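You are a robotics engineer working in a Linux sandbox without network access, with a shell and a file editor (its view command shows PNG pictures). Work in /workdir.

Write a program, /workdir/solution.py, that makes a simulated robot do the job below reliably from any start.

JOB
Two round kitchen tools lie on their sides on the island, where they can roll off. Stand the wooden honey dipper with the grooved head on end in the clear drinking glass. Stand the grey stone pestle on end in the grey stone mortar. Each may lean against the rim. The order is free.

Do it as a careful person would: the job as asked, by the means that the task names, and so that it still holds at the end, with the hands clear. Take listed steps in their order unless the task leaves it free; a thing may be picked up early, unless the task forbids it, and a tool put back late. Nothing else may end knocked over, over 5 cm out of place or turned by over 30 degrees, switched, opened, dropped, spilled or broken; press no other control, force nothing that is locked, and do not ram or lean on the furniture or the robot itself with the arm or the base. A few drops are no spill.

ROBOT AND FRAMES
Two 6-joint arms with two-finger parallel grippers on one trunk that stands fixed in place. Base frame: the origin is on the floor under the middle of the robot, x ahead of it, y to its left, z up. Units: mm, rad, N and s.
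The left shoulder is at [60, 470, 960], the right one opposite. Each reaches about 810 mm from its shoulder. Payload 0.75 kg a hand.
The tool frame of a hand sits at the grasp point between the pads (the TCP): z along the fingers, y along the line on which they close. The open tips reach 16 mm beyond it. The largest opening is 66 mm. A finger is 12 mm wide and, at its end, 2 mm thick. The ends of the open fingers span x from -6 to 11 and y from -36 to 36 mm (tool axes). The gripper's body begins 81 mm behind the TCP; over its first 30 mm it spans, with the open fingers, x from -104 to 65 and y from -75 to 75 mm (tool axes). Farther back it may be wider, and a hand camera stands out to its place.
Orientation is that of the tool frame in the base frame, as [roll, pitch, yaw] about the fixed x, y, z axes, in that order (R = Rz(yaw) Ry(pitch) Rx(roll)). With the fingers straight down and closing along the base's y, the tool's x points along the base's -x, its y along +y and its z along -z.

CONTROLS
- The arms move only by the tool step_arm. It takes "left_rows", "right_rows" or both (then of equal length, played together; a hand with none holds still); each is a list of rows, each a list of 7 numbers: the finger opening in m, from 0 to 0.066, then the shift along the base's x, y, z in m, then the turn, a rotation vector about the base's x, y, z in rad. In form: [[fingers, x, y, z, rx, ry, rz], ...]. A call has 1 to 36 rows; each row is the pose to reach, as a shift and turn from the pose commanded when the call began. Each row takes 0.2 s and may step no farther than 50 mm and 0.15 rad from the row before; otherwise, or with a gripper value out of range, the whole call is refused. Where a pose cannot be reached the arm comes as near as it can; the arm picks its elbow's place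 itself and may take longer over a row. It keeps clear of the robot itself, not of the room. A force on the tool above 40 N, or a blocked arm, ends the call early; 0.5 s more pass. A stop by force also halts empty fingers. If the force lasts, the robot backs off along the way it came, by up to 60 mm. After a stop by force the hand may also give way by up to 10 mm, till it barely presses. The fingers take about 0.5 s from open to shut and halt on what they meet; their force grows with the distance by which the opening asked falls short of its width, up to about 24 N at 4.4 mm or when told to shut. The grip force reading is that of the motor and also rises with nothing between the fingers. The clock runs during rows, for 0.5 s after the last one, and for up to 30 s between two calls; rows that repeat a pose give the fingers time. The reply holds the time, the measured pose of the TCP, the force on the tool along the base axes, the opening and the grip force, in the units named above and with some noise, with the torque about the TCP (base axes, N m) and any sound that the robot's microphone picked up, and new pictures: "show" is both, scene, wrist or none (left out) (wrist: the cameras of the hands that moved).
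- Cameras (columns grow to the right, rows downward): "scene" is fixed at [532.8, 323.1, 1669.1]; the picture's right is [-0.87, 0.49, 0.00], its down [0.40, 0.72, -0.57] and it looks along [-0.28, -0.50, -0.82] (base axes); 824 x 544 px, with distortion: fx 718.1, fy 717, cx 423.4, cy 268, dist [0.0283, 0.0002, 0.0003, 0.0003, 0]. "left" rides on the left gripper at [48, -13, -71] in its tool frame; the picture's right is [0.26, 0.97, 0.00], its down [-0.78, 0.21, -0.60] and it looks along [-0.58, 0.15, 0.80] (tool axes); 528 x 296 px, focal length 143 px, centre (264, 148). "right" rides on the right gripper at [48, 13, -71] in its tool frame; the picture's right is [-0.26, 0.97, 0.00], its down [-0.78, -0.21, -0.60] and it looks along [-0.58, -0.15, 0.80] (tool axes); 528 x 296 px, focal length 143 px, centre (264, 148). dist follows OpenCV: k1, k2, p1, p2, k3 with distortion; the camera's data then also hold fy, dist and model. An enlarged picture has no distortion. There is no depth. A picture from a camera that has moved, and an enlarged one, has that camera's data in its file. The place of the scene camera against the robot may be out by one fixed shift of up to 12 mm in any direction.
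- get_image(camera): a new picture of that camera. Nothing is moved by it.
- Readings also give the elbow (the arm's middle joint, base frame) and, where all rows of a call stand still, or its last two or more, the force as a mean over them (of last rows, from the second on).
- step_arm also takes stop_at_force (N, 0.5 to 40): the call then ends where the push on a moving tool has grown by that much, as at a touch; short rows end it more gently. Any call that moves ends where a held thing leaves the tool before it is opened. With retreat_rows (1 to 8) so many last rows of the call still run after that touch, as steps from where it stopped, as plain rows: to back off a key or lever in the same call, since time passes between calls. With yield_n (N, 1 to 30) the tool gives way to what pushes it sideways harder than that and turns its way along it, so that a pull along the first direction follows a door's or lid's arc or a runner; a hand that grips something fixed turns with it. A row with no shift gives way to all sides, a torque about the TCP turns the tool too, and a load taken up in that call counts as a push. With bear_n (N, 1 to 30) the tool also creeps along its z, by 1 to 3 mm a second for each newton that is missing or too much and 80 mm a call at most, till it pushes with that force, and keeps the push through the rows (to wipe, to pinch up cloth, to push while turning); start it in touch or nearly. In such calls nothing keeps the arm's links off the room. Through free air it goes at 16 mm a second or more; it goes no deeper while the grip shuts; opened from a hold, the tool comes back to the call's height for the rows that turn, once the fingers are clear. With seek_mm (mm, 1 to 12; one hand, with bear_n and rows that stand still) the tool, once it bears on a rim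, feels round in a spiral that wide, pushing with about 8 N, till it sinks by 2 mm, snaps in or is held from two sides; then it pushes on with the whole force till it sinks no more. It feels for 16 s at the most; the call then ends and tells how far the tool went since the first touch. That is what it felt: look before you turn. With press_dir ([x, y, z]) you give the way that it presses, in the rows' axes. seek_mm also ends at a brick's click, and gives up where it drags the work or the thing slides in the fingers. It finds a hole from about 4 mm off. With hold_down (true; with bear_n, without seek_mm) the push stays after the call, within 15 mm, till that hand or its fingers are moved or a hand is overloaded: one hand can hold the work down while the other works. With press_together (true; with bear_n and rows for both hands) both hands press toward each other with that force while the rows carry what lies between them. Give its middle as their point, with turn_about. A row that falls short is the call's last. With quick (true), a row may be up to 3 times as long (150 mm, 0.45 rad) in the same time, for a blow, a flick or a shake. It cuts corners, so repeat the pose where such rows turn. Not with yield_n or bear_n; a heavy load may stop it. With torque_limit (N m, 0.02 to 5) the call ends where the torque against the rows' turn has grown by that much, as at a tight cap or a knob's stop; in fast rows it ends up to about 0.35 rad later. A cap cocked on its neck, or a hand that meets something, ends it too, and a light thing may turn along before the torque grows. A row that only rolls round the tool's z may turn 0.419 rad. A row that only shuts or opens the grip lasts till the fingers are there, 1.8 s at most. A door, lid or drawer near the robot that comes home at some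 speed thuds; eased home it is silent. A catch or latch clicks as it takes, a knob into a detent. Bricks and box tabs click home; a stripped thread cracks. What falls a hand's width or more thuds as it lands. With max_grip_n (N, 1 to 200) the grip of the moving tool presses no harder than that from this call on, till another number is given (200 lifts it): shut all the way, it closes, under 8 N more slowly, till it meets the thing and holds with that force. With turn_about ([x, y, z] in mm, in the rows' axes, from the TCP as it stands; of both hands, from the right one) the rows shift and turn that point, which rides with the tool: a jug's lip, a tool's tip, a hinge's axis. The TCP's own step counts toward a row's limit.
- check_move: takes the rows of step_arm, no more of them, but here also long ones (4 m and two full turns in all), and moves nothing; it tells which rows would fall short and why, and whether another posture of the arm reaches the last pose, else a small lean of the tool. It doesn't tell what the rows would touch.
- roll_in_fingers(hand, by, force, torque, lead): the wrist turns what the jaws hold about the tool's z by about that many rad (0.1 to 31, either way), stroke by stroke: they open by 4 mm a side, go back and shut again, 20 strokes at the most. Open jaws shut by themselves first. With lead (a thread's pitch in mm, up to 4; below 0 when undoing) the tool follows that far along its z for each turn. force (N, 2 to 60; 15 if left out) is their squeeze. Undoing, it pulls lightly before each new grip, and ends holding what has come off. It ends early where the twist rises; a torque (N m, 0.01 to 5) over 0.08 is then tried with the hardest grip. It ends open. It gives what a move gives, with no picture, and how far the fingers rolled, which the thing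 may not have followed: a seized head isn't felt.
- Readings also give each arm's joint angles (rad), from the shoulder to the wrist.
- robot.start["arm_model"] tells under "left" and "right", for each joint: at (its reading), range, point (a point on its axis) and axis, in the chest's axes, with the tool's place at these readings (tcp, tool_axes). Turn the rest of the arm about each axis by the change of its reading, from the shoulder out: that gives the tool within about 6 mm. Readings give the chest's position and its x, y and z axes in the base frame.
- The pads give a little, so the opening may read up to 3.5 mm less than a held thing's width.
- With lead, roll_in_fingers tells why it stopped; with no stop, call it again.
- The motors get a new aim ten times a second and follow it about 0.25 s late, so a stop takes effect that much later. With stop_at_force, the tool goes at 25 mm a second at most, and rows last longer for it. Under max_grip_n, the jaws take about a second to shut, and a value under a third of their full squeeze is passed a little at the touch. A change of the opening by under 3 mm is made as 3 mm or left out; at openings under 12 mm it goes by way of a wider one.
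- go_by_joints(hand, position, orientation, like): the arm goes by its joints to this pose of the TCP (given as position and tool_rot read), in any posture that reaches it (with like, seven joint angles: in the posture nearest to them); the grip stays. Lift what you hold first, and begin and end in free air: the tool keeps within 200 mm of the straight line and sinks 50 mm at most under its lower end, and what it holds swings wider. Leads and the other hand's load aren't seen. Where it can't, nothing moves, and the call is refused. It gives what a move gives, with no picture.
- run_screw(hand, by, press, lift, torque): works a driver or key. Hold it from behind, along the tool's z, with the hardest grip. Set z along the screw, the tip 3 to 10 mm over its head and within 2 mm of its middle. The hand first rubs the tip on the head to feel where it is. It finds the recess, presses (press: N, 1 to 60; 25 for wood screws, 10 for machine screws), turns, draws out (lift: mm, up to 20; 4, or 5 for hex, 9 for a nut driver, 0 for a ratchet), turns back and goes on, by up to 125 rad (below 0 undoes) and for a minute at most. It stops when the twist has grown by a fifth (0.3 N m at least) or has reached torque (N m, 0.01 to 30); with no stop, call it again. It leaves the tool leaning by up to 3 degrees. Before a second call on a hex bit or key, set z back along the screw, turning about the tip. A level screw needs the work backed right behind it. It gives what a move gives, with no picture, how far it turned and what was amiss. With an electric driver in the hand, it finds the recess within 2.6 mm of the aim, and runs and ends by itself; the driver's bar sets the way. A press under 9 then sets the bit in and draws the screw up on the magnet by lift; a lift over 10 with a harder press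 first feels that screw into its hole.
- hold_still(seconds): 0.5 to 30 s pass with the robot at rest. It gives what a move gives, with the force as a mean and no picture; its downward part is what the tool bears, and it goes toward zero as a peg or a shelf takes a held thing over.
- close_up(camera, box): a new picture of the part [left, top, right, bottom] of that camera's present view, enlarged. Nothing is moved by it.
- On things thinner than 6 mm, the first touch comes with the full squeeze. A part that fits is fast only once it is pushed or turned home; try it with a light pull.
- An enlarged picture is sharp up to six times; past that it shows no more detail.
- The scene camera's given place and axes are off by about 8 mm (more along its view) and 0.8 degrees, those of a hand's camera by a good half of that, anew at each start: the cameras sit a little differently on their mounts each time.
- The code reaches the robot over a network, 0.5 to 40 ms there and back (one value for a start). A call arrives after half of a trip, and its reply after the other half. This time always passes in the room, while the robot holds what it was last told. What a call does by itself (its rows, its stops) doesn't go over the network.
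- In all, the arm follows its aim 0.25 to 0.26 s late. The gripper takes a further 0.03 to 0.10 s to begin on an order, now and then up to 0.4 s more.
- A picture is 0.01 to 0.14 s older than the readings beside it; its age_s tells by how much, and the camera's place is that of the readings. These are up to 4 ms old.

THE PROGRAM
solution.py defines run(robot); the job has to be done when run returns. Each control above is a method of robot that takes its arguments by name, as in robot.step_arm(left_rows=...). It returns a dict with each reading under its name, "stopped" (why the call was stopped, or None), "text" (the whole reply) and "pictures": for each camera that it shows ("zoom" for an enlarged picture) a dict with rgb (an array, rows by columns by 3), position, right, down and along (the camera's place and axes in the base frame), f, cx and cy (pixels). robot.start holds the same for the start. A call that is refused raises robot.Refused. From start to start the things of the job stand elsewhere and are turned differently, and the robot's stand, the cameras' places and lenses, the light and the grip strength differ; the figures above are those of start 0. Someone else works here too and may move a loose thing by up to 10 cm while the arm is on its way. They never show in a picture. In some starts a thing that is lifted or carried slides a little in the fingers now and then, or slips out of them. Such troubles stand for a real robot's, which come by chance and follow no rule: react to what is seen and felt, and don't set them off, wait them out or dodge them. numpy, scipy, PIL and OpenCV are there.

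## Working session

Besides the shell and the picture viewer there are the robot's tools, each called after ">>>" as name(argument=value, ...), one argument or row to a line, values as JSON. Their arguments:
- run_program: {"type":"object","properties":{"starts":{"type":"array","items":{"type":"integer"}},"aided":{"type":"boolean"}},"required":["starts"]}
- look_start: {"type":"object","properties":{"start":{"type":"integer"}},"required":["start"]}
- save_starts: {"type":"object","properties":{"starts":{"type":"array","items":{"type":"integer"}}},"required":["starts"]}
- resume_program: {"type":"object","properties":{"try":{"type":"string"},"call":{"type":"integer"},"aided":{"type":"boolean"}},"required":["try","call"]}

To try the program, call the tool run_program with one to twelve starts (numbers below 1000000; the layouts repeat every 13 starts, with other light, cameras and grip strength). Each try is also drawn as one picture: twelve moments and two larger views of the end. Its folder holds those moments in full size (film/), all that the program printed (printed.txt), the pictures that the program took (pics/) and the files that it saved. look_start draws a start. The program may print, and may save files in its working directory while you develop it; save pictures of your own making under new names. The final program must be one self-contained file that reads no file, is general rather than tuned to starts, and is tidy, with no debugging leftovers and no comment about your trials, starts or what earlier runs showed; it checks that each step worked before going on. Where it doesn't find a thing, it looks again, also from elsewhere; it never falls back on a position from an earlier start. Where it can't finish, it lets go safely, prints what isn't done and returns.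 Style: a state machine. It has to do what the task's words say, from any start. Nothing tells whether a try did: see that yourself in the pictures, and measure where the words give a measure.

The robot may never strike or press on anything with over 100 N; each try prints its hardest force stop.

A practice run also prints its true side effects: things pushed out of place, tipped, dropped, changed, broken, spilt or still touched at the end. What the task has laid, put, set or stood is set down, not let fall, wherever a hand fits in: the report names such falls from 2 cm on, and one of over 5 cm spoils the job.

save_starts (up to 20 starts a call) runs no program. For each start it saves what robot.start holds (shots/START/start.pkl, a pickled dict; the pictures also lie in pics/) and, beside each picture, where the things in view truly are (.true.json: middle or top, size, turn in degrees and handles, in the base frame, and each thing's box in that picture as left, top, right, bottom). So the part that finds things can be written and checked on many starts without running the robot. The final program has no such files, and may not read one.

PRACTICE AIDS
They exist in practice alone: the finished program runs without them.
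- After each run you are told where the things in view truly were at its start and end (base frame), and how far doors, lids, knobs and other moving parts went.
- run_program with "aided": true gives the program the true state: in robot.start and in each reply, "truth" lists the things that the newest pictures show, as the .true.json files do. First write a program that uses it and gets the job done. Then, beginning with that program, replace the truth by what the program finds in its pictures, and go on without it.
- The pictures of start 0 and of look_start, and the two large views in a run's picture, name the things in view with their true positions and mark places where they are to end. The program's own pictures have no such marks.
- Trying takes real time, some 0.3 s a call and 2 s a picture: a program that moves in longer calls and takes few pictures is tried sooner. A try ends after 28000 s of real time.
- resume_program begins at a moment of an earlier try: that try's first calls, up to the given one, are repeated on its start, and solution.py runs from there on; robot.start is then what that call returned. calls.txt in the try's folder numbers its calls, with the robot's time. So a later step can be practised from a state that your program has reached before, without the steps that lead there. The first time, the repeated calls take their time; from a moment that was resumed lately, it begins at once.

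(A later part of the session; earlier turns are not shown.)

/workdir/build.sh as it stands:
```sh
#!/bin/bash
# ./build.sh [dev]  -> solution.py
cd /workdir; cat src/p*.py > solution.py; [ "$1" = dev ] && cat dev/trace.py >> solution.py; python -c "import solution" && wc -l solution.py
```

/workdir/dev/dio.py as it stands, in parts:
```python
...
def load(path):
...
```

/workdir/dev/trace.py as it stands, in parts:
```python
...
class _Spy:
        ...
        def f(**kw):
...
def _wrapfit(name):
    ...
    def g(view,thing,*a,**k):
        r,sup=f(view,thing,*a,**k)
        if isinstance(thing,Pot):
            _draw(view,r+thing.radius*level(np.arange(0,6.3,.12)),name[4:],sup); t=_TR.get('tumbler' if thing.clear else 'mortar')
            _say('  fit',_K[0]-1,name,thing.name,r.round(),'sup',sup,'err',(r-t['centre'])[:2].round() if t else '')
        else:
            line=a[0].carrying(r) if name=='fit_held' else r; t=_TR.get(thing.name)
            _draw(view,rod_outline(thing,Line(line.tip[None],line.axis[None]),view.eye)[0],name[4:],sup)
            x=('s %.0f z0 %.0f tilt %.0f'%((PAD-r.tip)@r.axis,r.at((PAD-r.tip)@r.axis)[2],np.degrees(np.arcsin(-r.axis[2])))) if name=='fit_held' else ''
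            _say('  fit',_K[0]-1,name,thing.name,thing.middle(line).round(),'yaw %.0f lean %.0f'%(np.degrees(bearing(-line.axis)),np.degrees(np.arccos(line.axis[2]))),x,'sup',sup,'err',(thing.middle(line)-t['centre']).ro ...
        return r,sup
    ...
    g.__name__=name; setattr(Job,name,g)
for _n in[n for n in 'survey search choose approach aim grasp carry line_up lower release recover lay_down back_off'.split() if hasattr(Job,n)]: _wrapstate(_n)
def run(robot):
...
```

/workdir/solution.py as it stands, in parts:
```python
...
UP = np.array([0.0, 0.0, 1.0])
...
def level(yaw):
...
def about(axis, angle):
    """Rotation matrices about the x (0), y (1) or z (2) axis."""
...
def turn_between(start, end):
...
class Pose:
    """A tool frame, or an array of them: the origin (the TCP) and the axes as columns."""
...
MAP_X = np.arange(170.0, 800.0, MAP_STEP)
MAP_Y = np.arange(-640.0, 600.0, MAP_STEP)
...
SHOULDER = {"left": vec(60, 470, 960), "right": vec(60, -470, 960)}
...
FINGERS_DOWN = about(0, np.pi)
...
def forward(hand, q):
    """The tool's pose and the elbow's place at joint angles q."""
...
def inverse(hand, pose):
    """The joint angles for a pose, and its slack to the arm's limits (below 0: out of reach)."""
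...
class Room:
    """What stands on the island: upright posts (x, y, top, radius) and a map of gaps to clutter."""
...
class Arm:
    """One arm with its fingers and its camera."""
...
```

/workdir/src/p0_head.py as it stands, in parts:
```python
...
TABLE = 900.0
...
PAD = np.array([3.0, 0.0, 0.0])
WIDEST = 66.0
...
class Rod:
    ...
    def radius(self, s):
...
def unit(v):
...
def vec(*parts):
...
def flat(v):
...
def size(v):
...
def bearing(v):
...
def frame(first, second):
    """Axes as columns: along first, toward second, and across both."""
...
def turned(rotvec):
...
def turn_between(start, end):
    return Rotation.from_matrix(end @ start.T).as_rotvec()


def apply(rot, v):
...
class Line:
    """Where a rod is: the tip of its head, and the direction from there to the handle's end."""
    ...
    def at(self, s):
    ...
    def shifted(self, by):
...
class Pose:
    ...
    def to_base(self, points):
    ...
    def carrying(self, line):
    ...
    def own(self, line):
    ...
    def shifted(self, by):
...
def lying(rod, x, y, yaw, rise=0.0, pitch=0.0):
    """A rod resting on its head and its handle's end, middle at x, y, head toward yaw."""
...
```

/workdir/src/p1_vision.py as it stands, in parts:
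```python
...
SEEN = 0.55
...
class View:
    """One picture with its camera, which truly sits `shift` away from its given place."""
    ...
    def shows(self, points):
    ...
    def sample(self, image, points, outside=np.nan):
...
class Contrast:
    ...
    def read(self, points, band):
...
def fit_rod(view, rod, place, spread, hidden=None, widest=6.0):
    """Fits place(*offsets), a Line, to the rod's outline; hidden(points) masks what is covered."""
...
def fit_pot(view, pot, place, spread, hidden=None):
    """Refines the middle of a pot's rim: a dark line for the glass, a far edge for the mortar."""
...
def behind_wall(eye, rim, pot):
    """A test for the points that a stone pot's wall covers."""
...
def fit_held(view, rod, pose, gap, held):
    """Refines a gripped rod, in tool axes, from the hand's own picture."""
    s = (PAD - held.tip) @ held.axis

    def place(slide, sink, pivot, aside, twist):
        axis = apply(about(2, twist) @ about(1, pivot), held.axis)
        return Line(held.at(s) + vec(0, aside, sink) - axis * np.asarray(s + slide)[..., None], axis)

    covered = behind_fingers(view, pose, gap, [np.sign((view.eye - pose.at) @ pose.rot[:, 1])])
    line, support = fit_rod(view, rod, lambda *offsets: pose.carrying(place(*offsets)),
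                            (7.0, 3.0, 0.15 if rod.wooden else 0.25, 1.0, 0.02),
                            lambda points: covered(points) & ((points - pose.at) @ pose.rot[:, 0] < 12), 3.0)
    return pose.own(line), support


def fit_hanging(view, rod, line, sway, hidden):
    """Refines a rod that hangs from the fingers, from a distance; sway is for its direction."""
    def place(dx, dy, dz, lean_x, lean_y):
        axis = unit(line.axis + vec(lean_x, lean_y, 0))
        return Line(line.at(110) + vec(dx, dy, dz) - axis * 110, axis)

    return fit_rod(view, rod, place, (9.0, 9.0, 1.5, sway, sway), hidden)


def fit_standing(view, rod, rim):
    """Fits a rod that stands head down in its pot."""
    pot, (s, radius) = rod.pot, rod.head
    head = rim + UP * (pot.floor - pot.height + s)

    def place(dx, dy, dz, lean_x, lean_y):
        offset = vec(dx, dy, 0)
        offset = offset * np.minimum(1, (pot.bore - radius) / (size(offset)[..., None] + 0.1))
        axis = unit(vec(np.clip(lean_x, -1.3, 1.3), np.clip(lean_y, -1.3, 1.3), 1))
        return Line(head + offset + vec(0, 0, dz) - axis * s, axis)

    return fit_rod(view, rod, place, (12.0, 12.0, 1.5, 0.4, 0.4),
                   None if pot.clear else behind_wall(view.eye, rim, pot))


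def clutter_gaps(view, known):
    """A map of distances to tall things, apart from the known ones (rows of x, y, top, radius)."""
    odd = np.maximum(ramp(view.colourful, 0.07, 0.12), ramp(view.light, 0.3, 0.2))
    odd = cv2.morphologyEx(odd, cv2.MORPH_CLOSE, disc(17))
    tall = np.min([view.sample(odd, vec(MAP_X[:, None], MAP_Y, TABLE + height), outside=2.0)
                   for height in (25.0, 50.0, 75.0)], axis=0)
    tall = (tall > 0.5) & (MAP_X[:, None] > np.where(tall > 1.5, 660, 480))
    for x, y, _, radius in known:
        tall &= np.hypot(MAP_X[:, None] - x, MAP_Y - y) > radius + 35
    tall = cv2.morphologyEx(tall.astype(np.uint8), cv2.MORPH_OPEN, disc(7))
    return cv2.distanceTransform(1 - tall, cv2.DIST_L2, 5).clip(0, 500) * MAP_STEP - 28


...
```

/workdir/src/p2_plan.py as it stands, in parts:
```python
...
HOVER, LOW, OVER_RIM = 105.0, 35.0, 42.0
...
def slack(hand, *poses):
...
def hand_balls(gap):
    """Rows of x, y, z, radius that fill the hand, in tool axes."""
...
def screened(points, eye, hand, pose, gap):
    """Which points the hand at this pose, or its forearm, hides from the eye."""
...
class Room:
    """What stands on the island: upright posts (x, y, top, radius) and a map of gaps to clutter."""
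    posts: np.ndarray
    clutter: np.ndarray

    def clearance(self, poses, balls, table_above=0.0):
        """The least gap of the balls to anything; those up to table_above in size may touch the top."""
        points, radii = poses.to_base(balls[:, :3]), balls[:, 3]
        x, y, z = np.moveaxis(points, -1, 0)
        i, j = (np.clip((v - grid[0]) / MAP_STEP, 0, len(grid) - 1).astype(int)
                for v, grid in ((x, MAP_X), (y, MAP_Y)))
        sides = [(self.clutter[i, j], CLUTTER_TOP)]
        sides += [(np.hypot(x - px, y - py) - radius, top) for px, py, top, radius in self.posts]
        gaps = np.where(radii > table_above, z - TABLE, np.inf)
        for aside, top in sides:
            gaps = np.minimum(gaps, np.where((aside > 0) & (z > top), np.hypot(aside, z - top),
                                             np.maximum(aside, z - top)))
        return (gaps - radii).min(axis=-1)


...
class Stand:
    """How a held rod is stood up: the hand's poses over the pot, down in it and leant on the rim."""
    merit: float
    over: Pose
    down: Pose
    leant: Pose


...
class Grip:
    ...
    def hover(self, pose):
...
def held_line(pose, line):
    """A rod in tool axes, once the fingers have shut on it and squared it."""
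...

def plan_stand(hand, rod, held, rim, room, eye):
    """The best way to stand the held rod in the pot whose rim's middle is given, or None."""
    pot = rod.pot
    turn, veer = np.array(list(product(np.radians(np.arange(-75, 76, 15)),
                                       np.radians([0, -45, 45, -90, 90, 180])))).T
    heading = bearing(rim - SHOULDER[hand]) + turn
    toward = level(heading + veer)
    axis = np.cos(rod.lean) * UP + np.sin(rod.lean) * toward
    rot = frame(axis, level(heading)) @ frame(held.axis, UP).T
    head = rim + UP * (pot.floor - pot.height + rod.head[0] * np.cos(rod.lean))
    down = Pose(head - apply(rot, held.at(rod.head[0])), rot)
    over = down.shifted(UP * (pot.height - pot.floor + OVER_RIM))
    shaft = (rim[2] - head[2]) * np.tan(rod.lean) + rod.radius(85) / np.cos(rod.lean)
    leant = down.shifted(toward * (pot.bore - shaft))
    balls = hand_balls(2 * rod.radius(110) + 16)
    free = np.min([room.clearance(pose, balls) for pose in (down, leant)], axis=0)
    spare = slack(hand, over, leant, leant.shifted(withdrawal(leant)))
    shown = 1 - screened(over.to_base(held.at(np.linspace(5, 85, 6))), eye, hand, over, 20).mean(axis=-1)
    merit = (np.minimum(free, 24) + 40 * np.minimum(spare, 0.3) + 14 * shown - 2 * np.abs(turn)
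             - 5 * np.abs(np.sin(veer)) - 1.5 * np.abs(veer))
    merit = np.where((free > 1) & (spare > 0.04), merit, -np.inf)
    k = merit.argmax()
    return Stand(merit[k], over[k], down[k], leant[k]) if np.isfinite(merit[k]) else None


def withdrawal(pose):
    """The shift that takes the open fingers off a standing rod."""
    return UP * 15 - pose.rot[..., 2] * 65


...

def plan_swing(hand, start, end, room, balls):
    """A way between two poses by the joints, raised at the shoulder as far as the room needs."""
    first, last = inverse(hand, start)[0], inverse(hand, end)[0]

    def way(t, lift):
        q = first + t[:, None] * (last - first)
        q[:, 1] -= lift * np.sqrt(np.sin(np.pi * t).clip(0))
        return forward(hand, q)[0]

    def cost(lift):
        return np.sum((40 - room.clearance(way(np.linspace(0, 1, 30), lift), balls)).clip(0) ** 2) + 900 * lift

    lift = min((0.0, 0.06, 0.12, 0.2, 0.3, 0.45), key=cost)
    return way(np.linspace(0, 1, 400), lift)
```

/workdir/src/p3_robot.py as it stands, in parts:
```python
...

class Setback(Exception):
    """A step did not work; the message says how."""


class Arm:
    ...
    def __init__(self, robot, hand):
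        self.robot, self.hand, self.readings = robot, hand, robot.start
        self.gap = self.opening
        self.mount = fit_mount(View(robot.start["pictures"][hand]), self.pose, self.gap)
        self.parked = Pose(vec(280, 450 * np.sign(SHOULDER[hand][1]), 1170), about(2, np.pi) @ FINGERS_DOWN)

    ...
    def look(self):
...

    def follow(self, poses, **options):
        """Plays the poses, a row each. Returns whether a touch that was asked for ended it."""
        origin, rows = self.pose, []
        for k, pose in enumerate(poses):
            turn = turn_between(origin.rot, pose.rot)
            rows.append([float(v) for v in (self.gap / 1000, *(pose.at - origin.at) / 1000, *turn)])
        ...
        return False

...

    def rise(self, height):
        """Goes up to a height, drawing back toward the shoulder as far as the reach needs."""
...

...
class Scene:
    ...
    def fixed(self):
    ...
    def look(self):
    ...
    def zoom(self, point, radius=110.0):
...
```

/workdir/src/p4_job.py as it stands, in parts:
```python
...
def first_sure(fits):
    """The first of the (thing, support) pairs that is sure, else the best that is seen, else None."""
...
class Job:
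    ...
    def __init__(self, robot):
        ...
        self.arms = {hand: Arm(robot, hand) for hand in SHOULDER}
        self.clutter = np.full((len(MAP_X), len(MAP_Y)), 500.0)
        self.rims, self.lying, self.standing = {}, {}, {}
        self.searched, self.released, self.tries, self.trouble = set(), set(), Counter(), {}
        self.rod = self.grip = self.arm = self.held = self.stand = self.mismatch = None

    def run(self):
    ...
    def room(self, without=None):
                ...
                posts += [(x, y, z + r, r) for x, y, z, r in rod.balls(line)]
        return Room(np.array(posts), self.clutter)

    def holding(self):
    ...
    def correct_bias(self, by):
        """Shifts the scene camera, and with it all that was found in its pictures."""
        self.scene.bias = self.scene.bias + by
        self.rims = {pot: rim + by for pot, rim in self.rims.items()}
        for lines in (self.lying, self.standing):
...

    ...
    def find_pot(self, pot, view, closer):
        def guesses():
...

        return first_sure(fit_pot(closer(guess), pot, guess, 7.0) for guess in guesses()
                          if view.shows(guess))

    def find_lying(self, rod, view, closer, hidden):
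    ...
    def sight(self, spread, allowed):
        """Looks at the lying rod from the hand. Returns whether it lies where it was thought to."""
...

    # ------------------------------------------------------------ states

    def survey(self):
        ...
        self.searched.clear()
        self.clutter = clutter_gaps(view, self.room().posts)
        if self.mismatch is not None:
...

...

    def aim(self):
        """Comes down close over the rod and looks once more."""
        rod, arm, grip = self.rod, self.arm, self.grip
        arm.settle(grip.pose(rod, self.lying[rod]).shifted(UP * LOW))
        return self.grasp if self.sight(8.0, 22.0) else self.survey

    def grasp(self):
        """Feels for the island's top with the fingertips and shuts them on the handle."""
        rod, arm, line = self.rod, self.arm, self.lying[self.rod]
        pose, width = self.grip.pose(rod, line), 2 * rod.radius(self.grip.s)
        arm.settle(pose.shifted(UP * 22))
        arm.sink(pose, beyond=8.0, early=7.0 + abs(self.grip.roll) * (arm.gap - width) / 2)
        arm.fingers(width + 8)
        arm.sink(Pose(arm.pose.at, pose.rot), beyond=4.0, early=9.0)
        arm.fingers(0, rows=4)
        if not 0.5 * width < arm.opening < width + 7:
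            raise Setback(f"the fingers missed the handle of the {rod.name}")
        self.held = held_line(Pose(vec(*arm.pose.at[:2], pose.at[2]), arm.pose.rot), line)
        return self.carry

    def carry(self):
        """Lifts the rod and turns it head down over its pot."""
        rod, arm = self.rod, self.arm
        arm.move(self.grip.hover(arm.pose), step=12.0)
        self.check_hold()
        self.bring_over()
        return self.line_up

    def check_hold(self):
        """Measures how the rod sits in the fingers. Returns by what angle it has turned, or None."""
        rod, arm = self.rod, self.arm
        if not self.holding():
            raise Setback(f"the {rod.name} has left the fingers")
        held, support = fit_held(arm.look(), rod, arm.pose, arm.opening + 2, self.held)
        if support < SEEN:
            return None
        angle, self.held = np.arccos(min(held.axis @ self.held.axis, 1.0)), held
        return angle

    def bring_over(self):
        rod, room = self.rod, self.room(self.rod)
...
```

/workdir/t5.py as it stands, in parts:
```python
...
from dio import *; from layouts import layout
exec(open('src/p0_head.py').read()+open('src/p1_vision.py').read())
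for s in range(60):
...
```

View /workdir/pics/m.png

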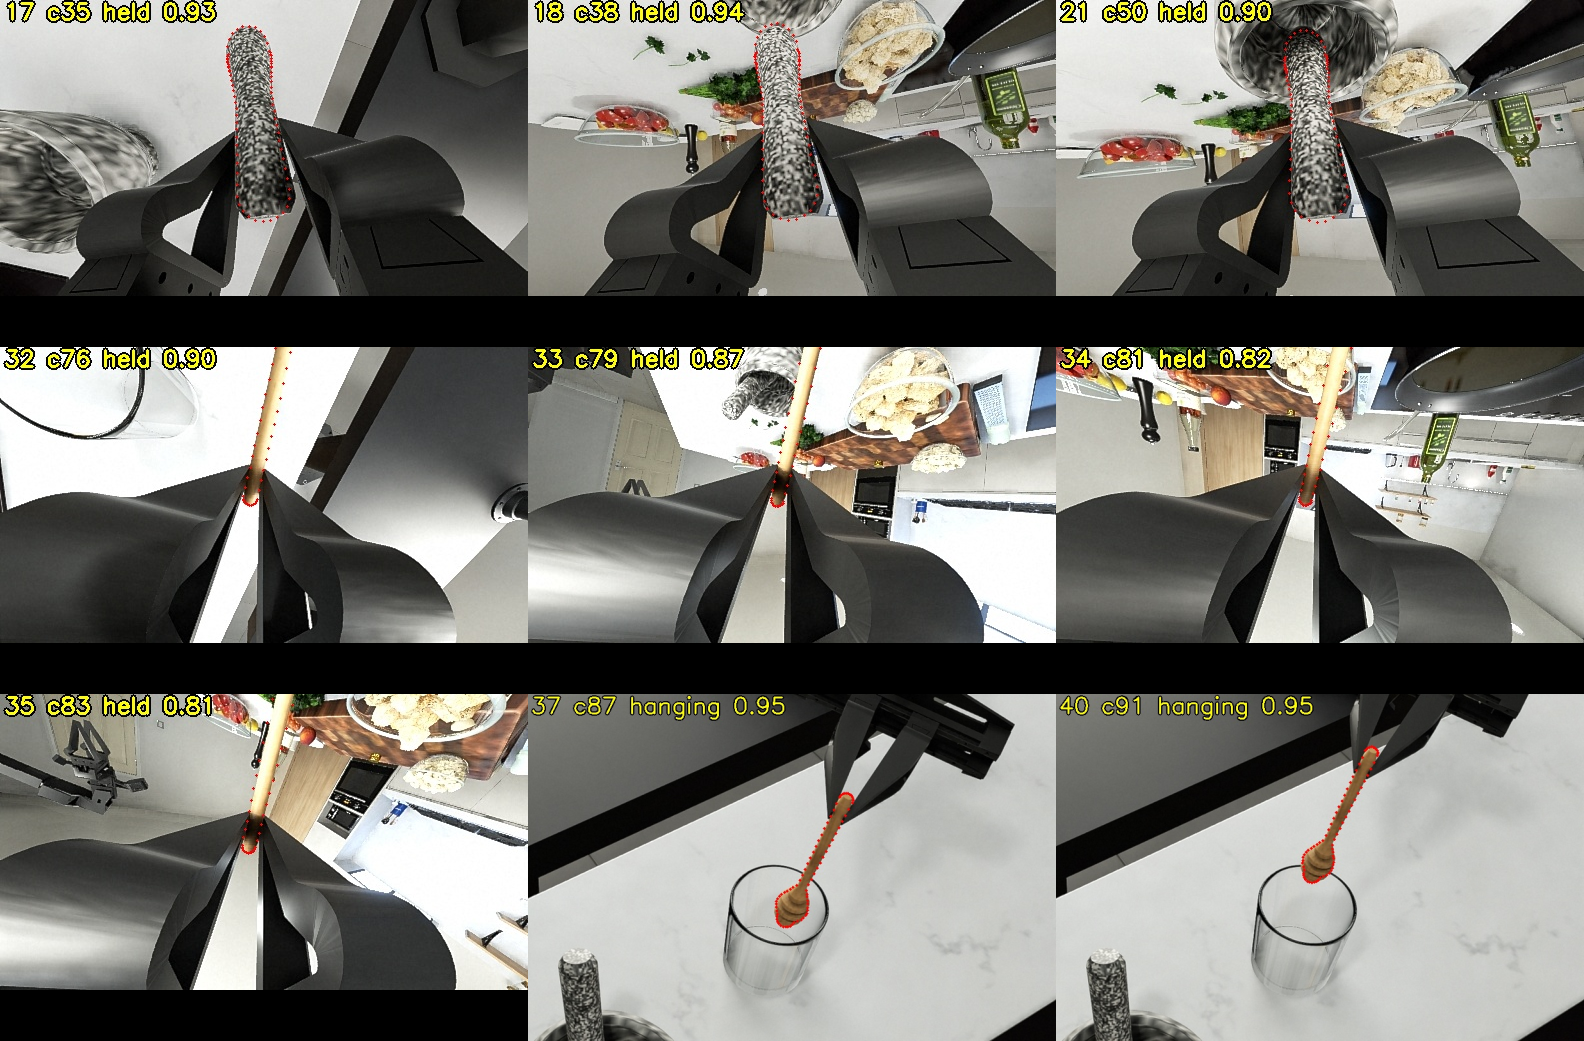

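```bash
cd /workdir; cat > dev/e4.py <<'E'

import pickle
def run(robot):
    out=[]
    for hand in ('right','left'):
        arm=Arm(robot,hand); sg=1 if hand=='right' else -1; C=[arm.pose]
        room=Room(np.zeros((0,4)),np.full((len(MAP_X),len(MAP_Y)),500.))
        def go(goal,n,tag):
            a=C[0]; qa,qb=inverse(hand,a)[0],inverse(hand,goal)[0]; rows=[]
            for t in np.arange(1,n+1)/n:
                p=forward(hand,qa+(qb-qa)*t)[0]; rows.append([.066,*((p.at-a.at)/1000).tolist(),*turn_between(a.rot,p.rot).tolist()])
            r=arm.readings=robot.step_arm(**{hand+'_rows':rows}); C[0]=p
            out.append((hand,tag,qa,qb,inverse(hand,arm.pose)[0],r[hand+'_force'],r[hand+'_torque'],r['stopped']))
        for r,z,pitch in((330,1080,.1),(480,1080,.4),(600,1120,.9),(660,1120,.9)):
            d=level(sg*.75); rot=about(2,sg*.75+.5)@FINGERS_DOWN@about(1,pitch)
            P=Pose(SHOULDER[hand]+d*r+UP*(z-960),rot); go(P,30,(r,'to'))
            q=inverse(hand,P)[0]
            for j in (1,2,0):
                for dq,n in((-7,4),(0,4),(-1.5,1),(-3,1),(-4.5,1),(0,2)):
                    qq=q.copy(); qq[j]+=np.radians(dq); go(forward(hand,qq)[0],n,(r,j,dq))
        go(arm.parked,36,(0,'park'))
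    pickle.dump(out,open('f.pkl','wb'))
E
cat src/p[0123]*.py dev/e4.py > solution.py
```

```text
(no output)
```

>>> run_program(
  starts=[2,5,9],
  aided=true,
)

```text
start 2: the program ran to its end; ended at 207 s after 154 calls; force stops 0; side effects: none; picture: runs/009_start2/film.png
truly, at the start (base frame, mm): honey dipper middle [351.0, 64.0, 912.0], turned -82.0 degrees; pestle middle [357.0, -243.0, 919.0], turned -59.0 degrees; mortar top [510.0, -115.0, 924.0], turned 103.0 degrees; tumbler middle [448.0, 91.0, 946.0], turned 138.0 degrees; mortar middle [510.0, -115.0, 945.0], turned 103.0 degrees; parsley sprig middle [562.0, -428.0, 909.0], turned 94.0 degrees; piece of bread middle [649.0, -5.0, 980.0]; parsley sprig middle [612.0, -385.0, 909.0], turned 86.0 degrees; piece of bread middle [649.0, -24.0, 961.0]; piece of bread middle [655.0, -3.0, 961.0]; piece of bread middle [664.0, 26.0, 974.0]; piece of bread middle [664.0, -42.0, 971.0]; piece of bread middle [673.0, -25.0, 968.0]; piece of bread middle [691.0, 58.0, 977.0]; piece of bread middle [683.0, 51.0, 956.0]; piece of bread middle [687.0, 1.0, 981.0]
truly, at the end (base frame, mm): honey dipper middle [351.0, 64.0, 912.0], turned -82.0 degrees; tumbler top [448.0, 91.0, 912.0], turned 138.0 degrees; pestle middle [357.0, -243.0, 919.0], turned -59.0 degrees; mortar top [510.0, -115.0, 924.0], turned 103.0 degrees; parsley sprig middle [562.0, -428.0, 909.0], turned 94.0 degrees; parsley sprig middle [612.0, -385.0, 909.0], turned 86.0 degrees; tumbler middle [448.0, 91.0, 946.0], turned 138.0 degrees

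start 5: the program ran to its end; ended at 204 s after 154 calls; force stops 0; side effects: none; picture: runs/009_start5/film.png
truly, at the start (base frame, mm): honey dipper middle [385.0, -18.0, 912.0], turned -40.0 degrees; tumbler top [414.0, 127.0, 912.0], turned -53.0 degrees; pestle middle [379.0, -175.0, 919.0], turned 64.0 degrees; mortar top [526.0, -177.0, 924.0], turned 5.0 degrees; tumbler middle [414.0, 127.0, 946.0], turned -53.0 degrees; mortar middle [526.0, -177.0, 945.0], turned 5.0 degrees; piece of bread middle [649.0, -55.0, 980.0]; piece of bread middle [673.0, -75.0, 968.0]; piece of bread middle [664.0, -24.0, 974.0]; piece of bread middle [687.0, -49.0, 981.0]; parsley sprig middle [562.0, -478.0, 909.0], turned 94.0 degrees; piece of bread middle [702.0, -95.0, 968.0]; piece of bread middle [691.0, 8.0, 977.0]; piece of bread middle [716.0, -80.0, 982.0]; parsley sprig middle [612.0, -435.0, 909.0], turned 86.0 degrees
truly, at the end (base frame, mm): honey dipper middle [385.0, -18.0, 912.0], turned -40.0 degrees; pestle middle [379.0, -175.0, 919.0], turned 64.0 degrees; mortar top [526.0, -177.0, 924.0], turned 5.0 degrees; parsley sprig middle [562.0, -478.0, 909.0], turned 94.0 degrees; tumbler middle [414.0, 127.0, 946.0], turned -53.0 degrees; parsley sprig middle [612.0, -435.0, 909.0], turned 86.0 degrees; mortar middle [526.0, -177.0, 945.0], turned 5.0 degrees

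start 9: the program ran to its end; ended at 206 s after 154 calls; force stops 0; side effects: none; picture: runs/009_start9/film.png
truly, at the start (base frame, mm): honey dipper middle [406.0, -46.0, 912.0], turned -124.0 degrees; tumbler top [542.0, 172.0, 912.0], turned 173.0 degrees; pestle middle [409.0, -324.0, 919.0], turned -15.0 degrees; mortar top [556.0, -72.0, 924.0], turned -152.0 degrees; mortar middle [556.0, -72.0, 945.0], turned -152.0 degrees; tumbler middle [542.0, 172.0, 946.0], turned 173.0 degrees; piece of bread middle [699.0, -55.0, 980.0]; piece of bread middle [699.0, -74.0, 961.0]; piece of bread middle [714.0, -92.0, 971.0]; piece of bread middle [705.0, -53.0, 961.0]
truly, at the end (base frame, mm): honey dipper middle [406.0, -46.0, 912.0], turned -124.0 degrees; tumbler top [542.0, 172.0, 912.0], turned 173.0 degrees; pestle middle [409.0, -324.0, 919.0], turned -15.0 degrees; mortar top [556.0, -72.0, 924.0], turned -152.0 degrees; tumbler middle [542.0, 172.0, 946.0], turned 173.0 degrees; parsley sprig middle [612.0, -478.0, 909.0], turned 94.0 degrees
```

```bash
cd /workdir; ./build.sh dev; python - <<'E'
import pickle,numpy as np
np.set_printoptions(suppress=True,linewidth=220)
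for s in(2,5,9):
    o=pickle.load(open(f'runs/009_start{s}/f.pkl','rb'))
    for hand in('right','left'):
        for r in(330,480,600,660):
            t=''
            for j in(1,2,0):
                x=[np.degrees(e[4]-e[3])[j] for e in o if e[0]==hand and e[1][:2]==(r,j)]
                t+=f' j{j} '+' '.join('%4.1f'%v for v in x)+' |'
            q=[e[3] for e in o if e[0]==hand and e[1]==(r,'to')][0]
            print(s,hand[0],r,t,q[1:3].round(2))
E
```

```text
1267 solution.py
2 r 330  j1  1.8 -0.2  1.3  2.0  1.9 -0.0 | j2 -0.8 -1.4 -0.6 -0.4 -0.6 -1.4 | j0  0.8  0.4  0.5  0.9  0.6  0.1 | [-0.16  1.68]
2 r 480  j1  2.3  0.0  1.6  2.4  2.5 -0.0 | j2 -0.8 -1.1 -0.9 -0.8 -0.8 -1.0 | j0  0.7  0.4  0.7  0.7  0.7  0.3 | [0.18 1.32]
2 r 600  j1  2.8 -0.2  1.2  2.3  2.4 -0.3 | j2 -0.6 -1.2 -0.6 -0.9 -0.4 -1.3 | j0  0.6  0.0  0.5  0.6  0.5  0.4 | [0.39 1.08]
2 r 660  j1  4.6  0.4  1.5  2.5  3.7  2.4 | j2 -2.4 -0.7 -0.8 -1.6 -4.5 -4.9 | j0  0.4  0.3  0.5  0.4  0.3  0.4 | [0.74 0.48]
2 l 330  j1  2.2  0.4  2.1  2.2  2.1  0.4 | j2 -2.0 -2.4 -1.6 -1.6 -1.9 -2.6 | j0 -0.3 -0.4 -0.0 -0.1 -0.2 -0.5 | [-0.16  1.68]
2 l 480  j1  2.6  0.6  2.3  3.0  2.8  0.5 | j2 -2.1 -2.8 -2.3 -2.7 -2.5 -3.2 | j0 -0.0 -0.3  0.2 -0.0  0.1 -0.2 | [0.18 1.32]
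2 l 600  j1  3.2  0.6  2.1  3.7  3.8  0.5 | j2 -3.0 -3.2 -3.0 -2.7 -2.7 -2.8 | j0  0.0 -0.4 -0.1 -0.1 -0.1 -0.3 | [0.39 1.08]
2 l 660  j1  7.8  6.4  8.2  8.0  9.1  5.8 | j2 -9.5 -5.8 -6.8 -5.6 -8.5 -5.9 | j0 -0.2 -0.2  0.0  0.0  0.0 -0.2 | [0.74 0.48]
5 r 330  j1  1.6 -0.4  1.2  1.7  1.7 -0.3 | j2 -0.5 -1.5 -0.7 -0.5 -0.7 -1.3 | j0  0.9  0.5  0.7  0.7  1.0  0.4 | [-0.16  1.68]
5 r 480  j1  2.3  0.0  1.6  2.4  2.3 -0.0 | j2 -0.6 -1.3 -0.6 -0.3 -0.7 -1.4 | j0  0.6  0.2  0.6  0.5  0.6  0.2 | [0.18 1.32]
5 r 600  j1  2.4 -0.4  1.4  2.6  2.5 -0.4 | j2 -0.9 -0.9 -0.7 -0.5 -0.9 -1.1 | j0  0.6  0.2  0.6  0.4  0.6  0.3 | [0.39 1.08]
5 r 660  j1  4.1  1.4  3.3  4.5  4.4  0.5 | j2 -6.8 -2.5 -3.4 -6.6 -6.0 -3.8 | j0  0.4  0.3  0.6  0.4  0.5  0.2 | [0.74 0.48]
5 l 330  j1  2.0  0.5  2.1  2.2  2.1  0.4 | j2 -2.0 -2.7 -1.7 -1.8 -1.8 -2.4 | j0 -0.2 -0.5 -0.0 -0.1 -0.2 -0.3 | [-0.16  1.68]
5 l 480  j1  2.9  0.9  2.5  3.0  2.8  0.6 | j2 -2.7 -2.8 -2.0 -2.1 -2.4 -3.1 | j0 -0.1 -0.3  0.1  0.0  0.1 -0.3 | [0.18 1.32]
5 l 600  j1  3.7  0.9  2.5  3.3  3.2  0.9 | j2 -3.8 -3.6 -2.8 -2.7 -3.2 -3.0 | j0 -0.0 -0.5 -0.1 -0.1 -0.0 -0.4 | [0.39 1.08]
5 l 660  j1  7.9  6.4  9.1  7.7  8.7  5.9 | j2 -7.3 -6.9 -6.6 -8.9 -6.8 -6.2 | j0 -0.0 -0.3 -0.0 -0.0 -0.1 -0.4 | [0.74 0.48]
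9 r 330  j1  1.7 -0.3  1.2  1.9  1.8  0.0 | j2 -0.7 -1.4 -0.5 -0.4 -0.7 -1.6 | j0  0.9  0.5  1.0  0.7  0.8  0.7 | [-0.16  1.68]
9 r 480  j1  2.2  0.0  1.6  2.5  2.4 -0.1 | j2 -0.3 -1.9 -1.0 -1.4 -1.0 -1.8 | j0  0.5  0.2  0.5  0.5  0.6  0.2 | [0.18 1.32]
9 r 600  j1  2.7 -0.0  1.6  3.0  2.8  0.3 | j2 -0.9 -1.5 -0.4 -0.5 -1.3 -1.6 | j0  0.6 -0.0  0.4  0.3  0.4 -0.0 | [0.39 1.08]
9 r 660  j1  6.8  1.6  3.6  5.1  6.0  5.5 | j2 -7.2 -3.9 -1.5 -1.8 -1.8 -1.1 | j0  0.5  0.1  0.4  0.4  0.5  0.2 | [0.74 0.48]
9 l 330  j1  2.3  0.7  2.2  2.3  2.6  0.3 | j2 -2.1 -2.5 -1.5 -1.7 -1.7 -2.8 | j0 -0.2 -0.9 -0.2 -0.1 -0.1 -0.5 | [-0.16  1.68]
9 l 480  j1  3.3  0.9  2.4  3.4  3.1  0.7 | j2 -2.3 -1.9 -1.3 -1.8 -2.2 -2.4 | j0 -0.1 -0.3 -0.0 -0.1  0.1 -0.2 | [0.18 1.32]
9 l 600  j1  3.5  1.0  2.5  3.6  3.3  1.3 | j2 -3.6 -3.5 -2.7 -2.6 -2.8 -2.2 | j0 -0.1 -0.6 -0.1 -0.3 -0.2 -0.4 | [0.39 1.08]
9 l 660  j1 10.6  9.3 10.6 11.1  8.4  7.3 | j2 -5.0 -12.0 -15.0 -10.8 -11.0 -7.1 | j0  0.0 -0.3  0.2 -0.0 -0.1 -0.4 | [0.74 0.48]
```

```bash
cd /workdir
python - <<'E'
import re
p='src/p1_vision.py'; s=open(p).read()
a=s.index('def fit_hanging('); b=s.index('def fit_standing(')
s=s[:a]+'''def fit_hanging(view, rod, pose, held, hidden):
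    """Refines a gripped rod, in tool axes, from afar; it may have swung between the pads."""
    line, s = pose.carrying(held), (PAD - held.tip) @ held.axis
    swung = np.cross(pose.rot[:, 1], line.axis)

    def place(dx, dy, dz, pivot, sway):
        axis = unit(line.axis + np.multiply.outer(pivot, swung) + np.multiply.outer(sway, pose.rot[:, 1]))
        return Line(line.at(s) + vec(dx, dy, dz) - axis * s, axis)

    line, support = fit_rod(view, rod, place, (9.0, 9.0, 1.0, 0.12, 0.04), hidden)
    return pose.own(line), support


'''+s[b:]
s=s.replace('(7.0, 3.0, 0.15 if rod.wooden else 0.25, 1.0, 0.02)','(6.0, 2.0, 0.02, 1.0, 0.02) if rod.wooden else (7.0, 3.0, 0.3, 1.0, 0.02)')
s=s.replace('''def clutter_gaps(''','''def island_edge(view):
    """The x at which the island's white top begins."""
    light = view.sample(view.light, vec(MAP_X[:120, None], MAP_Y, TABLE))
    steps = np.nan_to_num(light[4:] - light[:-4]).sum(axis=1)
    return MAP_X[steps.argmax() + 2]


def clutter_gaps(''')
open(p,'w').write(s)

p='src/p2_plan.py'; s=open(p).read()
s=s.replace('''    """What stands on the island: upright posts (x, y, top, radius) and a map of gaps to clutter."""
    posts: np.ndarray
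    clutter: np.ndarray
''','''    """The island: upright posts (x, y, top, radius), a map of gaps to clutter, its near edge's x."""
    posts: np.ndarray
    clutter: np.ndarray
    edge: float
''')
a=s.index('def plan_stand('); b=s.index('def withdrawal(')
s=s[:a]+'''def seat(rod, axis, rim):
    """The middle of a rod's head when it stands along axis in its pot, with its handle on the rim."""
    pot, upright = rod.pot, axis[..., 2:]
    depth = pot.height - pot.floor - rod.head[0] * upright
    handle = (depth * np.sqrt(1 - upright ** 2) + rod.radius(85)) / upright
    play = 0.7 * (pot.bore - rod.head[1])
    return rim - UP * depth + unit(flat(axis) + [1e-6, 0, 0]) * np.clip(pot.bore - handle, -play, play)


def plan_stand(hand, rod, held, rim, room, eye, near=None):
    """The best way to stand the held rod in the pot with that rim, or None.

    Where the hand is over the pot already, near is its pose."""
    turn, veer = np.array(list(product(np.radians(np.arange(-75, 76, 15)),
                                       np.radians([0, -45, 45, -90, 90, 180])))).T
    heading = bearing(rim - SHOULDER[hand]) + turn
    axis = np.cos(rod.lean) * UP + np.sin(rod.lean) * level(heading + veer)
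    rot = frame(axis, level(heading)) @ frame(held.axis, UP).T
    head = seat(rod, axis, rim)
    leant = Pose(head - apply(rot, held.at(rod.head[0])), rot)
    down = leant.shifted(flat(rim - head))
    over = down.shifted(UP * (rod.pot.height - rod.pot.floor + OVER_RIM))
    balls = hand_balls(2 * rod.radius(110) + 16)
    free = np.min([room.clearance(pose, balls) for pose in (down, leant)], axis=0)
    spare = slack(hand, over, leant, leant.shifted(withdrawal(leant)))
    shown = 1 - screened(over.to_base(held.at(np.linspace(5, 85, 6))), eye, hand, over, 20).mean(axis=-1)
    merit = (np.minimum(free, 24) + 30 * np.minimum(spare, 0.5) + 14 * shown - 2 * np.abs(turn)
             - 5 * np.abs(np.sin(veer)) - 1.5 * np.abs(veer))
    if near is not None:
        merit -= 25 * size(turn_between(near.rot, rot))
    merit = np.where((free > 1) & (spare > 0.06), merit, -np.inf)
    k = merit.argmax()
    return Stand(merit[k], over[k]) if np.isfinite(merit[k]) else None


'''+s[b:]
s=s.replace('''    """How a held rod is stood up: the hand's poses over the pot, down in it and leant on the rim."""
    merit: float
    over: Pose
    down: Pose
    leant: Pose
''','''    """How a held rod is stood up: the hand's pose while the rod hangs over the pot."""
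    merit: float
    over: Pose
''')
a=s.index('def plan_swing(')
s=s[:a]+'''def plan_lift(hand, rod, pose, held, room):
    """Where to lift a rod to: up, and away from the island's edge as far as the room allows."""
    inward, draw = np.array(list(product((0, 20, 40, 60), (0, 35, 70)))).T
    aside = vec(inward, 0, 0) + unit(flat(SHOULDER[hand] - pose.at)) * draw[:, None]
    rots = np.broadcast_to(pose.rot, (len(aside), 3, 3))
    middle, top = (Pose(pose.at + (aside + UP * HOVER) * share, rots) for share in (0.5, 1.0))
    free = np.minimum(room.clearance(middle, hand_balls(30)),
                      room.clearance(Pose(pose.at + aside, rots), rod.balls(held), np.inf))
    inside = rod.middle(top.carrying(held))[:, 0] - room.edge
    return top[np.argmax(np.minimum(free, 35) + 200 * np.minimum(slack(hand, top), 0.15)
                         + 0.3 * np.minimum(inside, 120) - 0.05 * size(aside))]


def plan_swing(hand, start, end, room, load=None):
    """A long way between two poses, arched over what stands about; a load stays over the island."""
    t = np.linspace(0, 1, 401)[:, None]
    arch = np.sqrt(np.sin(np.pi * t).clip(0))
    q = (1 - t) * inverse(hand, start)[0] + t * inverse(hand, end)[0]
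    ways = [(900 * lift, forward(hand, q - arch * [0, lift, 0, 0, 0, 0])[0])
            for lift in (0.0, 0.06, 0.12, 0.2, 0.3, 0.45)]
    balls, rots = hand_balls(WIDEST), ways[0][1].rot
    if load is not None:
        balls, centre = np.vstack([hand_balls(30), load]), load[:, :3].mean(axis=0)
        straight = (1 - t) * start.to_base(centre) + t * end.to_base(centre) - apply(rots, centre)
        ways += [(2 * lift + inward, Pose(straight + arch * [inward, 0, lift], rots))
                 for lift, inward in product((0, 30, 60, 100), (0, 30))]

    def cost(way):
        effort, poses = way[0], way[1][::10]
        joints, spare = inverse(hand, poses)
        effort += np.sum((40 - room.clearance(poses, balls)).clip(0) ** 2)
        if load is not None:
            effort += 0.05 * np.sum((room.edge + 110 - poses.carrying(Line(centre, UP)).tip[:, 0]).clip(0) ** 2)
        awkward = spare.min() < min(spare[0], spare[-1], 0.05) - 0.01 or abs(np.diff(joints, axis=0)).max() > 0.5
        return effort + 1e6 * awkward

    return min(ways, key=cost)[1]


'''
open(p,'w').write(s)

p='src/p3_robot.py'; s=open(p).read()
a=s.index('    def follow('); b=s.index('    def rise(')
s=s[:a]+'''    def past_friction(self, poses):
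        """The poses to ask for: a joint that turns back has to be taken across its dead band."""
        last = inverse(self.hand, self.pose)[0]
        begun, extra, asked = self.sides.copy(), np.zeros(6), []
        for pose in poses:
            q = inverse(self.hand, pose)[0]
            moved = abs(q - last) > 0.003
            self.sides, last = np.where(moved, np.sign(q - last), self.sides), np.where(moved, q, last)
            extra += np.clip((self.sides - begun) * DEAD_BAND / 2 - extra, -0.02, 0.02)
            plain, past = forward(self.hand, q)[0], forward(self.hand, q + extra)[0]
            asked.append(Pose(pose.at + past.at - plain.at, past.rot @ plain.rot.T @ pose.rot))
        return asked

    def follow(self, poses):
        """Plays the poses, a row each."""
        origin, rows = self.pose, []
        poses = self.past_friction(poses + poses[-1:])
        for k, pose in enumerate(poses):
            turn = turn_between(origin.rot, pose.rot)
            rows.append([float(v) for v in (self.gap / 1000, *(pose.at - origin.at) / 1000, *turn)])
            if len(rows) == 36 or size(turn) > 2.8 or k == len(poses) - 1:
                self.readings = self.robot.step_arm(**{self.hand + "_rows": rows})
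                if self.readings["stopped"]:
                    self.sides = np.zeros(6)
                    raise Setback(self.readings["stopped"])
                origin, rows = pose, []

    def move(self, goal, step=15.0):
        """Goes along a straight line."""
        start = self.pose
        shift, turn = goal.at - start.at, turn_between(start.rot, goal.rot)
        count = int(max(size(shift) / step, size(turn) / 0.08)) + 1
        self.follow([Pose(start.at + shift * t, turned(turn * t) @ start.rot)
                     for t in np.arange(1, count + 1) / count])

    def bring(self, point, target, step=15.0):
        """Shifts a point (tool axes) to a target, and makes up for what the soft joints leave short."""
        for _ in range(3):
            short = target - self.pose.to_base(point)
            if size(short) < 3:
                break
            self.move(self.pose.shifted(short), step)

    def swing(self, goal, room, load=None):
        """Goes a longer way; load is the balls of what it carries, in tool axes."""
        way = plan_swing(self.hand, self.pose, goal, room, load)
        turns = size(turn_between(way.rot[:-1], way.rot[1:]))
        progress = np.cumsum(np.maximum(size(np.diff(way.at, axis=0)) / 32, turns / 0.115))
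        count = int(progress[-1] * (1.55 if load is None else 1.9)) + 3
        t = np.arange(1, count + 1) / count
        eased = (t - np.sin(2 * np.pi * t) / (4 * np.pi)) * progress[-1]
        self.follow([way[k + 1] for k in np.searchsorted(progress, eased - 1e-9)])

    def fingers(self, gap, rows=1):
        self.gap = float(np.clip(gap, 0, WIDEST))
        self.follow([self.pose] * rows)

    def touch_down(self, deepest):
        """Sinks in short steps till the hand stays behind them. Returns how far it has sunk."""
        start, behind = self.pose.at[2], 0.0
        while behind < 4.5 and start - self.pose.at[2] < deepest - 1.5:
            before = self.pose
            step = min(5.0, deepest - (start - before.at[2]))
            self.move(before.shifted(-UP * step), step=3.0)
            sunk = before.at[2] - self.pose.at[2]
            behind = 0.0 if sunk > 0.75 * step else behind + step - sunk
        return start - self.pose.at[2]

'''+s[b:]
s=s.replace('''        self.gap = self.opening
''','''        self.gap, self.sides = self.opening, np.zeros(6)
''')
s=s.replace('''class Setback(''','''DEAD_BAND = np.array([0.005, 0.034, 0.008, 0.0, 0.0, 0.0])


class Setback(''')
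open(p,'w').write(s)
p='src/p0_head.py'; s=open(p).read()
s=s.replace('Rotation.from_matrix(end @ start.T)','Rotation.from_matrix(end @ np.swapaxes(start, -1, -2))')
open(p,'w').write(s)

p='src/p4_job.py'; s=open(p).read()
s=s.replace('''        self.clutter = np.full((len(MAP_X), len(MAP_Y)), 500.0)
''','''        self.clutter, self.edge = np.full((len(MAP_X), len(MAP_Y)), 500.0), 0.0
''').replace('Room(np.array(posts), self.clutter)','Room(np.array(posts), self.clutter, self.edge)')
s=s.replace('self.clutter = clutter_gaps(view, self.room().posts)','self.clutter, self.edge = clutter_gaps(view, self.room().posts), island_edge(view)')
s=s.replace('''        self.scene.bias = self.scene.bias + by
''','''        self.scene.bias, self.edge = self.scene.bias + by, self.edge + by[0]
''')
s=s.replace('''        self.rod = self.grip = self.arm = self.held = self.stand = self.mismatch = None
''','''        self.rod = self.grip = self.arm = self.held = self.hanging = self.mismatch = None
        self.fumbles = 0
''')
s=s.replace('''        return first_sure(fit_pot(closer(guess), pot, guess, 7.0) for guess in guesses()
                          if view.shows(guess))
''','''        fits = (fit_pot(closer(guess), pot, guess, 7.0) for guess in guesses() if view.shows(guess))
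        return next((rim for rim, support in fits if support > SEEN), None)
''')
a=s.index('    def aim('); b=s.index('def run(robot)')
s=s[:a]+'''    def aim(self):
        """Comes down close over the rod and looks once more."""
        self.arm.move(self.grip.pose(self.rod, self.lying[self.rod]).shifted(UP * LOW))
        return self.grasp if self.sight(8.0, 22.0) else self.survey

    def grasp(self):
        """Feels for the island's top with the fingertips and shuts them on the handle."""
        rod, arm, line = self.rod, self.arm, self.lying[self.rod]
        pose, width = self.grip.pose(rod, line), 2 * rod.radius(self.grip.s)
        early = abs(self.grip.roll) * (arm.gap - width) / 2
        arm.move(pose.shifted(UP * (early + 22)))
        arm.bring(PAD, pose.to_base(PAD) + UP * (early + 10))
        arm.touch_down(early + 24)
        if arm.pose.at[2] > pose.at[2] + early + 12:
            raise Setback("the fingers don't get down to the island")
        arm.fingers(width + 8)
        if early > 2:
            arm.touch_down(early + 2)
        arm.fingers(0, rows=3)
        if not 0.5 * width < arm.opening < width + 7:
            raise Setback(f"the fingers missed the handle of the {rod.name}")
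        self.held, self.fumbles = held_line(Pose(vec(*arm.pose.at[:2], pose.at[2]), arm.pose.rot), line), 0
        return self.lift

    def lift(self):
        """Lifts the rod off the island and looks how it sits in the fingers."""
        arm = self.arm
        goal = plan_lift(arm.hand, self.rod, arm.pose, self.held, self.room(self.rod))
        arm.move(arm.pose.shifted(UP * 15), step=8.0)
        arm.move(goal, step=12.0)
        self.look_at_hold()
        return self.carry

    def carry(self):
        """Turns the rod head down over its pot."""
        self.bring_over(self.held)
        return self.line_up

    def line_up(self):
        """Brings the head over the pot's middle, at the lean with which the rod is to stand."""
        rod, arm = self.rod, self.arm
        for _ in range(4):
            self.look_at_hold()
            line = self.look_at_hanging()
            aside = size(flat(line.at(rod.head[0]) - self.rims[rod.pot]))
            if aside < 20 and abs(np.arccos(line.axis[2]) - rod.lean) < 0.1:
                return self.lower
            self.bring_over(self.hanging, near=arm.pose)
        raise Setback(f"the {rod.name} doesn't come to hang over the {rod.pot.name}")

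    def lower(self):
        """Lowers the head through the rim and makes sure that it is inside."""
        rod, arm, pot = self.rod, self.arm, self.rod.pot
        head, above = self.hanging.at(rod.head[0]), self.rims[pot] + UP * rod.head[0]
        arm.bring(head, above + UP * 22)
        for depth in (12.0, pot.height - pot.floor - 24):
            arm.move(arm.pose.shifted(above - UP * depth - arm.pose.to_base(head)), step=8.0)
        self.look_at_hold()
        line, rim = self.look_at_hanging(), self.rims[pot]
        if line.tip[2] > rim[2] - 25 or size(flat(line.at(rod.head[0]) - rim)) > pot.bore - 5 or line.axis[2] < 0.8:
            raise Setback(f"the {rod.name} didn't go into the {pot.name}")
        return self.set_down

    def set_down(self):
        """Moves the handle up to the rim and sets the head on the bottom."""
        rod, arm = self.rod, self.arm
        target = seat(rod, arm.pose.carrying(self.hanging).axis, self.rims[rod.pot])
        arm.bring(self.hanging.at(rod.head[0]), target + UP * 14, step=5.0)
        arm.touch_down(arm.pose.carrying(self.hanging).at(rod.head[0])[2] - target[2] + 5)
        return self.release

    def release(self):
        """Eases the fingers open and draws them off the rod."""
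        arm, width = self.arm, self.arm.opening
        self.standing[self.rod] = arm.pose.carrying(self.hanging)
        self.lying.pop(self.rod)
        self.released.add(self.rod)
        self.held = None
        arm.fingers(width + 5, rows=2)
        arm.fingers(width + 18)
        arm.move(arm.pose.shifted(withdrawal(arm.pose)), step=10.0)
        arm.rise(TABLE + 200)
        return self.survey

    def recover(self):
        """After a setback: a rod that is still held is tried again or laid back; empty fingers open."""
        self.fumbles += 1
        if self.holding() and self.fumbles < 6:
            return self.back_off
        if self.held is not None:
            self.released.add(self.rod)
            self.held = None
        if self.arm is not None and self.arm.gap < self.grip.gap:
            self.arm.fingers(self.grip.gap)
        return self.survey

    def back_off(self):
        """Takes the held rod up, clear of the rims."""
        lowest = self.arm.pose.carrying(self.held).tip[2]
        self.arm.rise(self.arm.pose.at[2] + TABLE + self.rod.pot.height + 30 - lowest)
        return self.carry if self.fumbles < 3 else self.lay_down

    def lay_down(self):
        """Lays the rod back where it was taken."""
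        rod, arm = self.rod, self.arm
        pose = self.grip.pose(rod, self.lying[rod])
        arm.swing(self.grip.hover(pose), self.room(rod), rod.balls(self.held))
        arm.move(pose.shifted(UP * 15), step=8.0)
        arm.touch_down(18.0)
        self.held = None
        arm.fingers(self.grip.gap)
        return self.survey


'''+s[b:]
s=s.replace('''    # ------------------------------------------------------------ states
''','''    def look_at_hold(self):
        """Measures, with the hand's own camera, how the rod sits in the fingers."""
        rod, arm = self.rod, self.arm
        if not self.holding():
            raise Setback(f"the {rod.name} has left the fingers")
        held, support = fit_held(arm.look(), rod, arm.pose, arm.opening + 2, self.held)
        if support > SEEN:
            self.held = held

    def look_at_hanging(self):
        """Measures the held rod and the rim under it in one scene picture. Returns the rod's place."""
        rod, arm, pot = self.rod, self.arm, self.rod.pot
        view, pose = self.scene.zoom(self.rims[pot] + UP * 40, 135.0), arm.pose
        walled = behind_wall(view.eye, self.rims[pot], pot)

        def covered(points):
            return screened(points, view.eye, arm.hand, pose, arm.opening)

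        rim, support = fit_pot(view, pot, self.rims[pot], 5.0, covered)
        if support > SEEN:
            self.rims[pot] = rim
        hanging, support = fit_hanging(view, rod, pose, self.held,
                                       covered if pot.clear else lambda points: covered(points) | walled(points))
        self.hanging = hanging if support > SEEN else self.held
        return pose.carrying(self.hanging)

    def bring_over(self, held, near=None):
        rod, room = self.rod, self.room(self.rod)
        stand = plan_stand(self.arm.hand, rod, held, self.rims[rod.pot], room, self.scene.fixed.eye, near)
        if stand is None:
            raise Setback(f"no room or reach at the {rod.pot.name}")
        self.arm.swing(stand.over, room, rod.balls(held))

    # ------------------------------------------------------------ states
''')
open(p,'w').write(s)
p='dev/trace.py'; s=open(p).read()
s=s.replace("if name=='fit_held' else r;","if name in('fit_held','fit_hanging') else r;").replace("if name=='fit_held' else ''","if name in('fit_held','fit_hanging') else ''").replace('grasp carry','grasp lift set_down carry')
open(p,'w').write(s)
E
./build.sh dev; python - <<'E'
import sys,glob; sys.path.insert(0,'dev')
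from dio import *
exec(''.join(open(f).read() for f in sorted(glob.glob('src/p[012]*.py'))))
print([int(island_edge(View(pickle.load(open(f'shots/{s}/start.pkl','rb'))['pictures']['scene']))) for s in range(60)])
E
```

```text
1348 solution.py
[334, 288, 278, 286, 280, 274, 278, 260, 280, 260, 286, 314, 286, 248, 264, 280, 294, 254, 272, 248, 268, 284, 318, 286, 270, 266, 322, 298, 276, 286, 250, 320, 278, 256, 266, 286, 242, 312, 232, 242, 256, 270, 256, 294, 272, 266, 252, 272, 310, 256, 306, 264, 248, 284, 288, 286, 230, 276, 278, 284]
```

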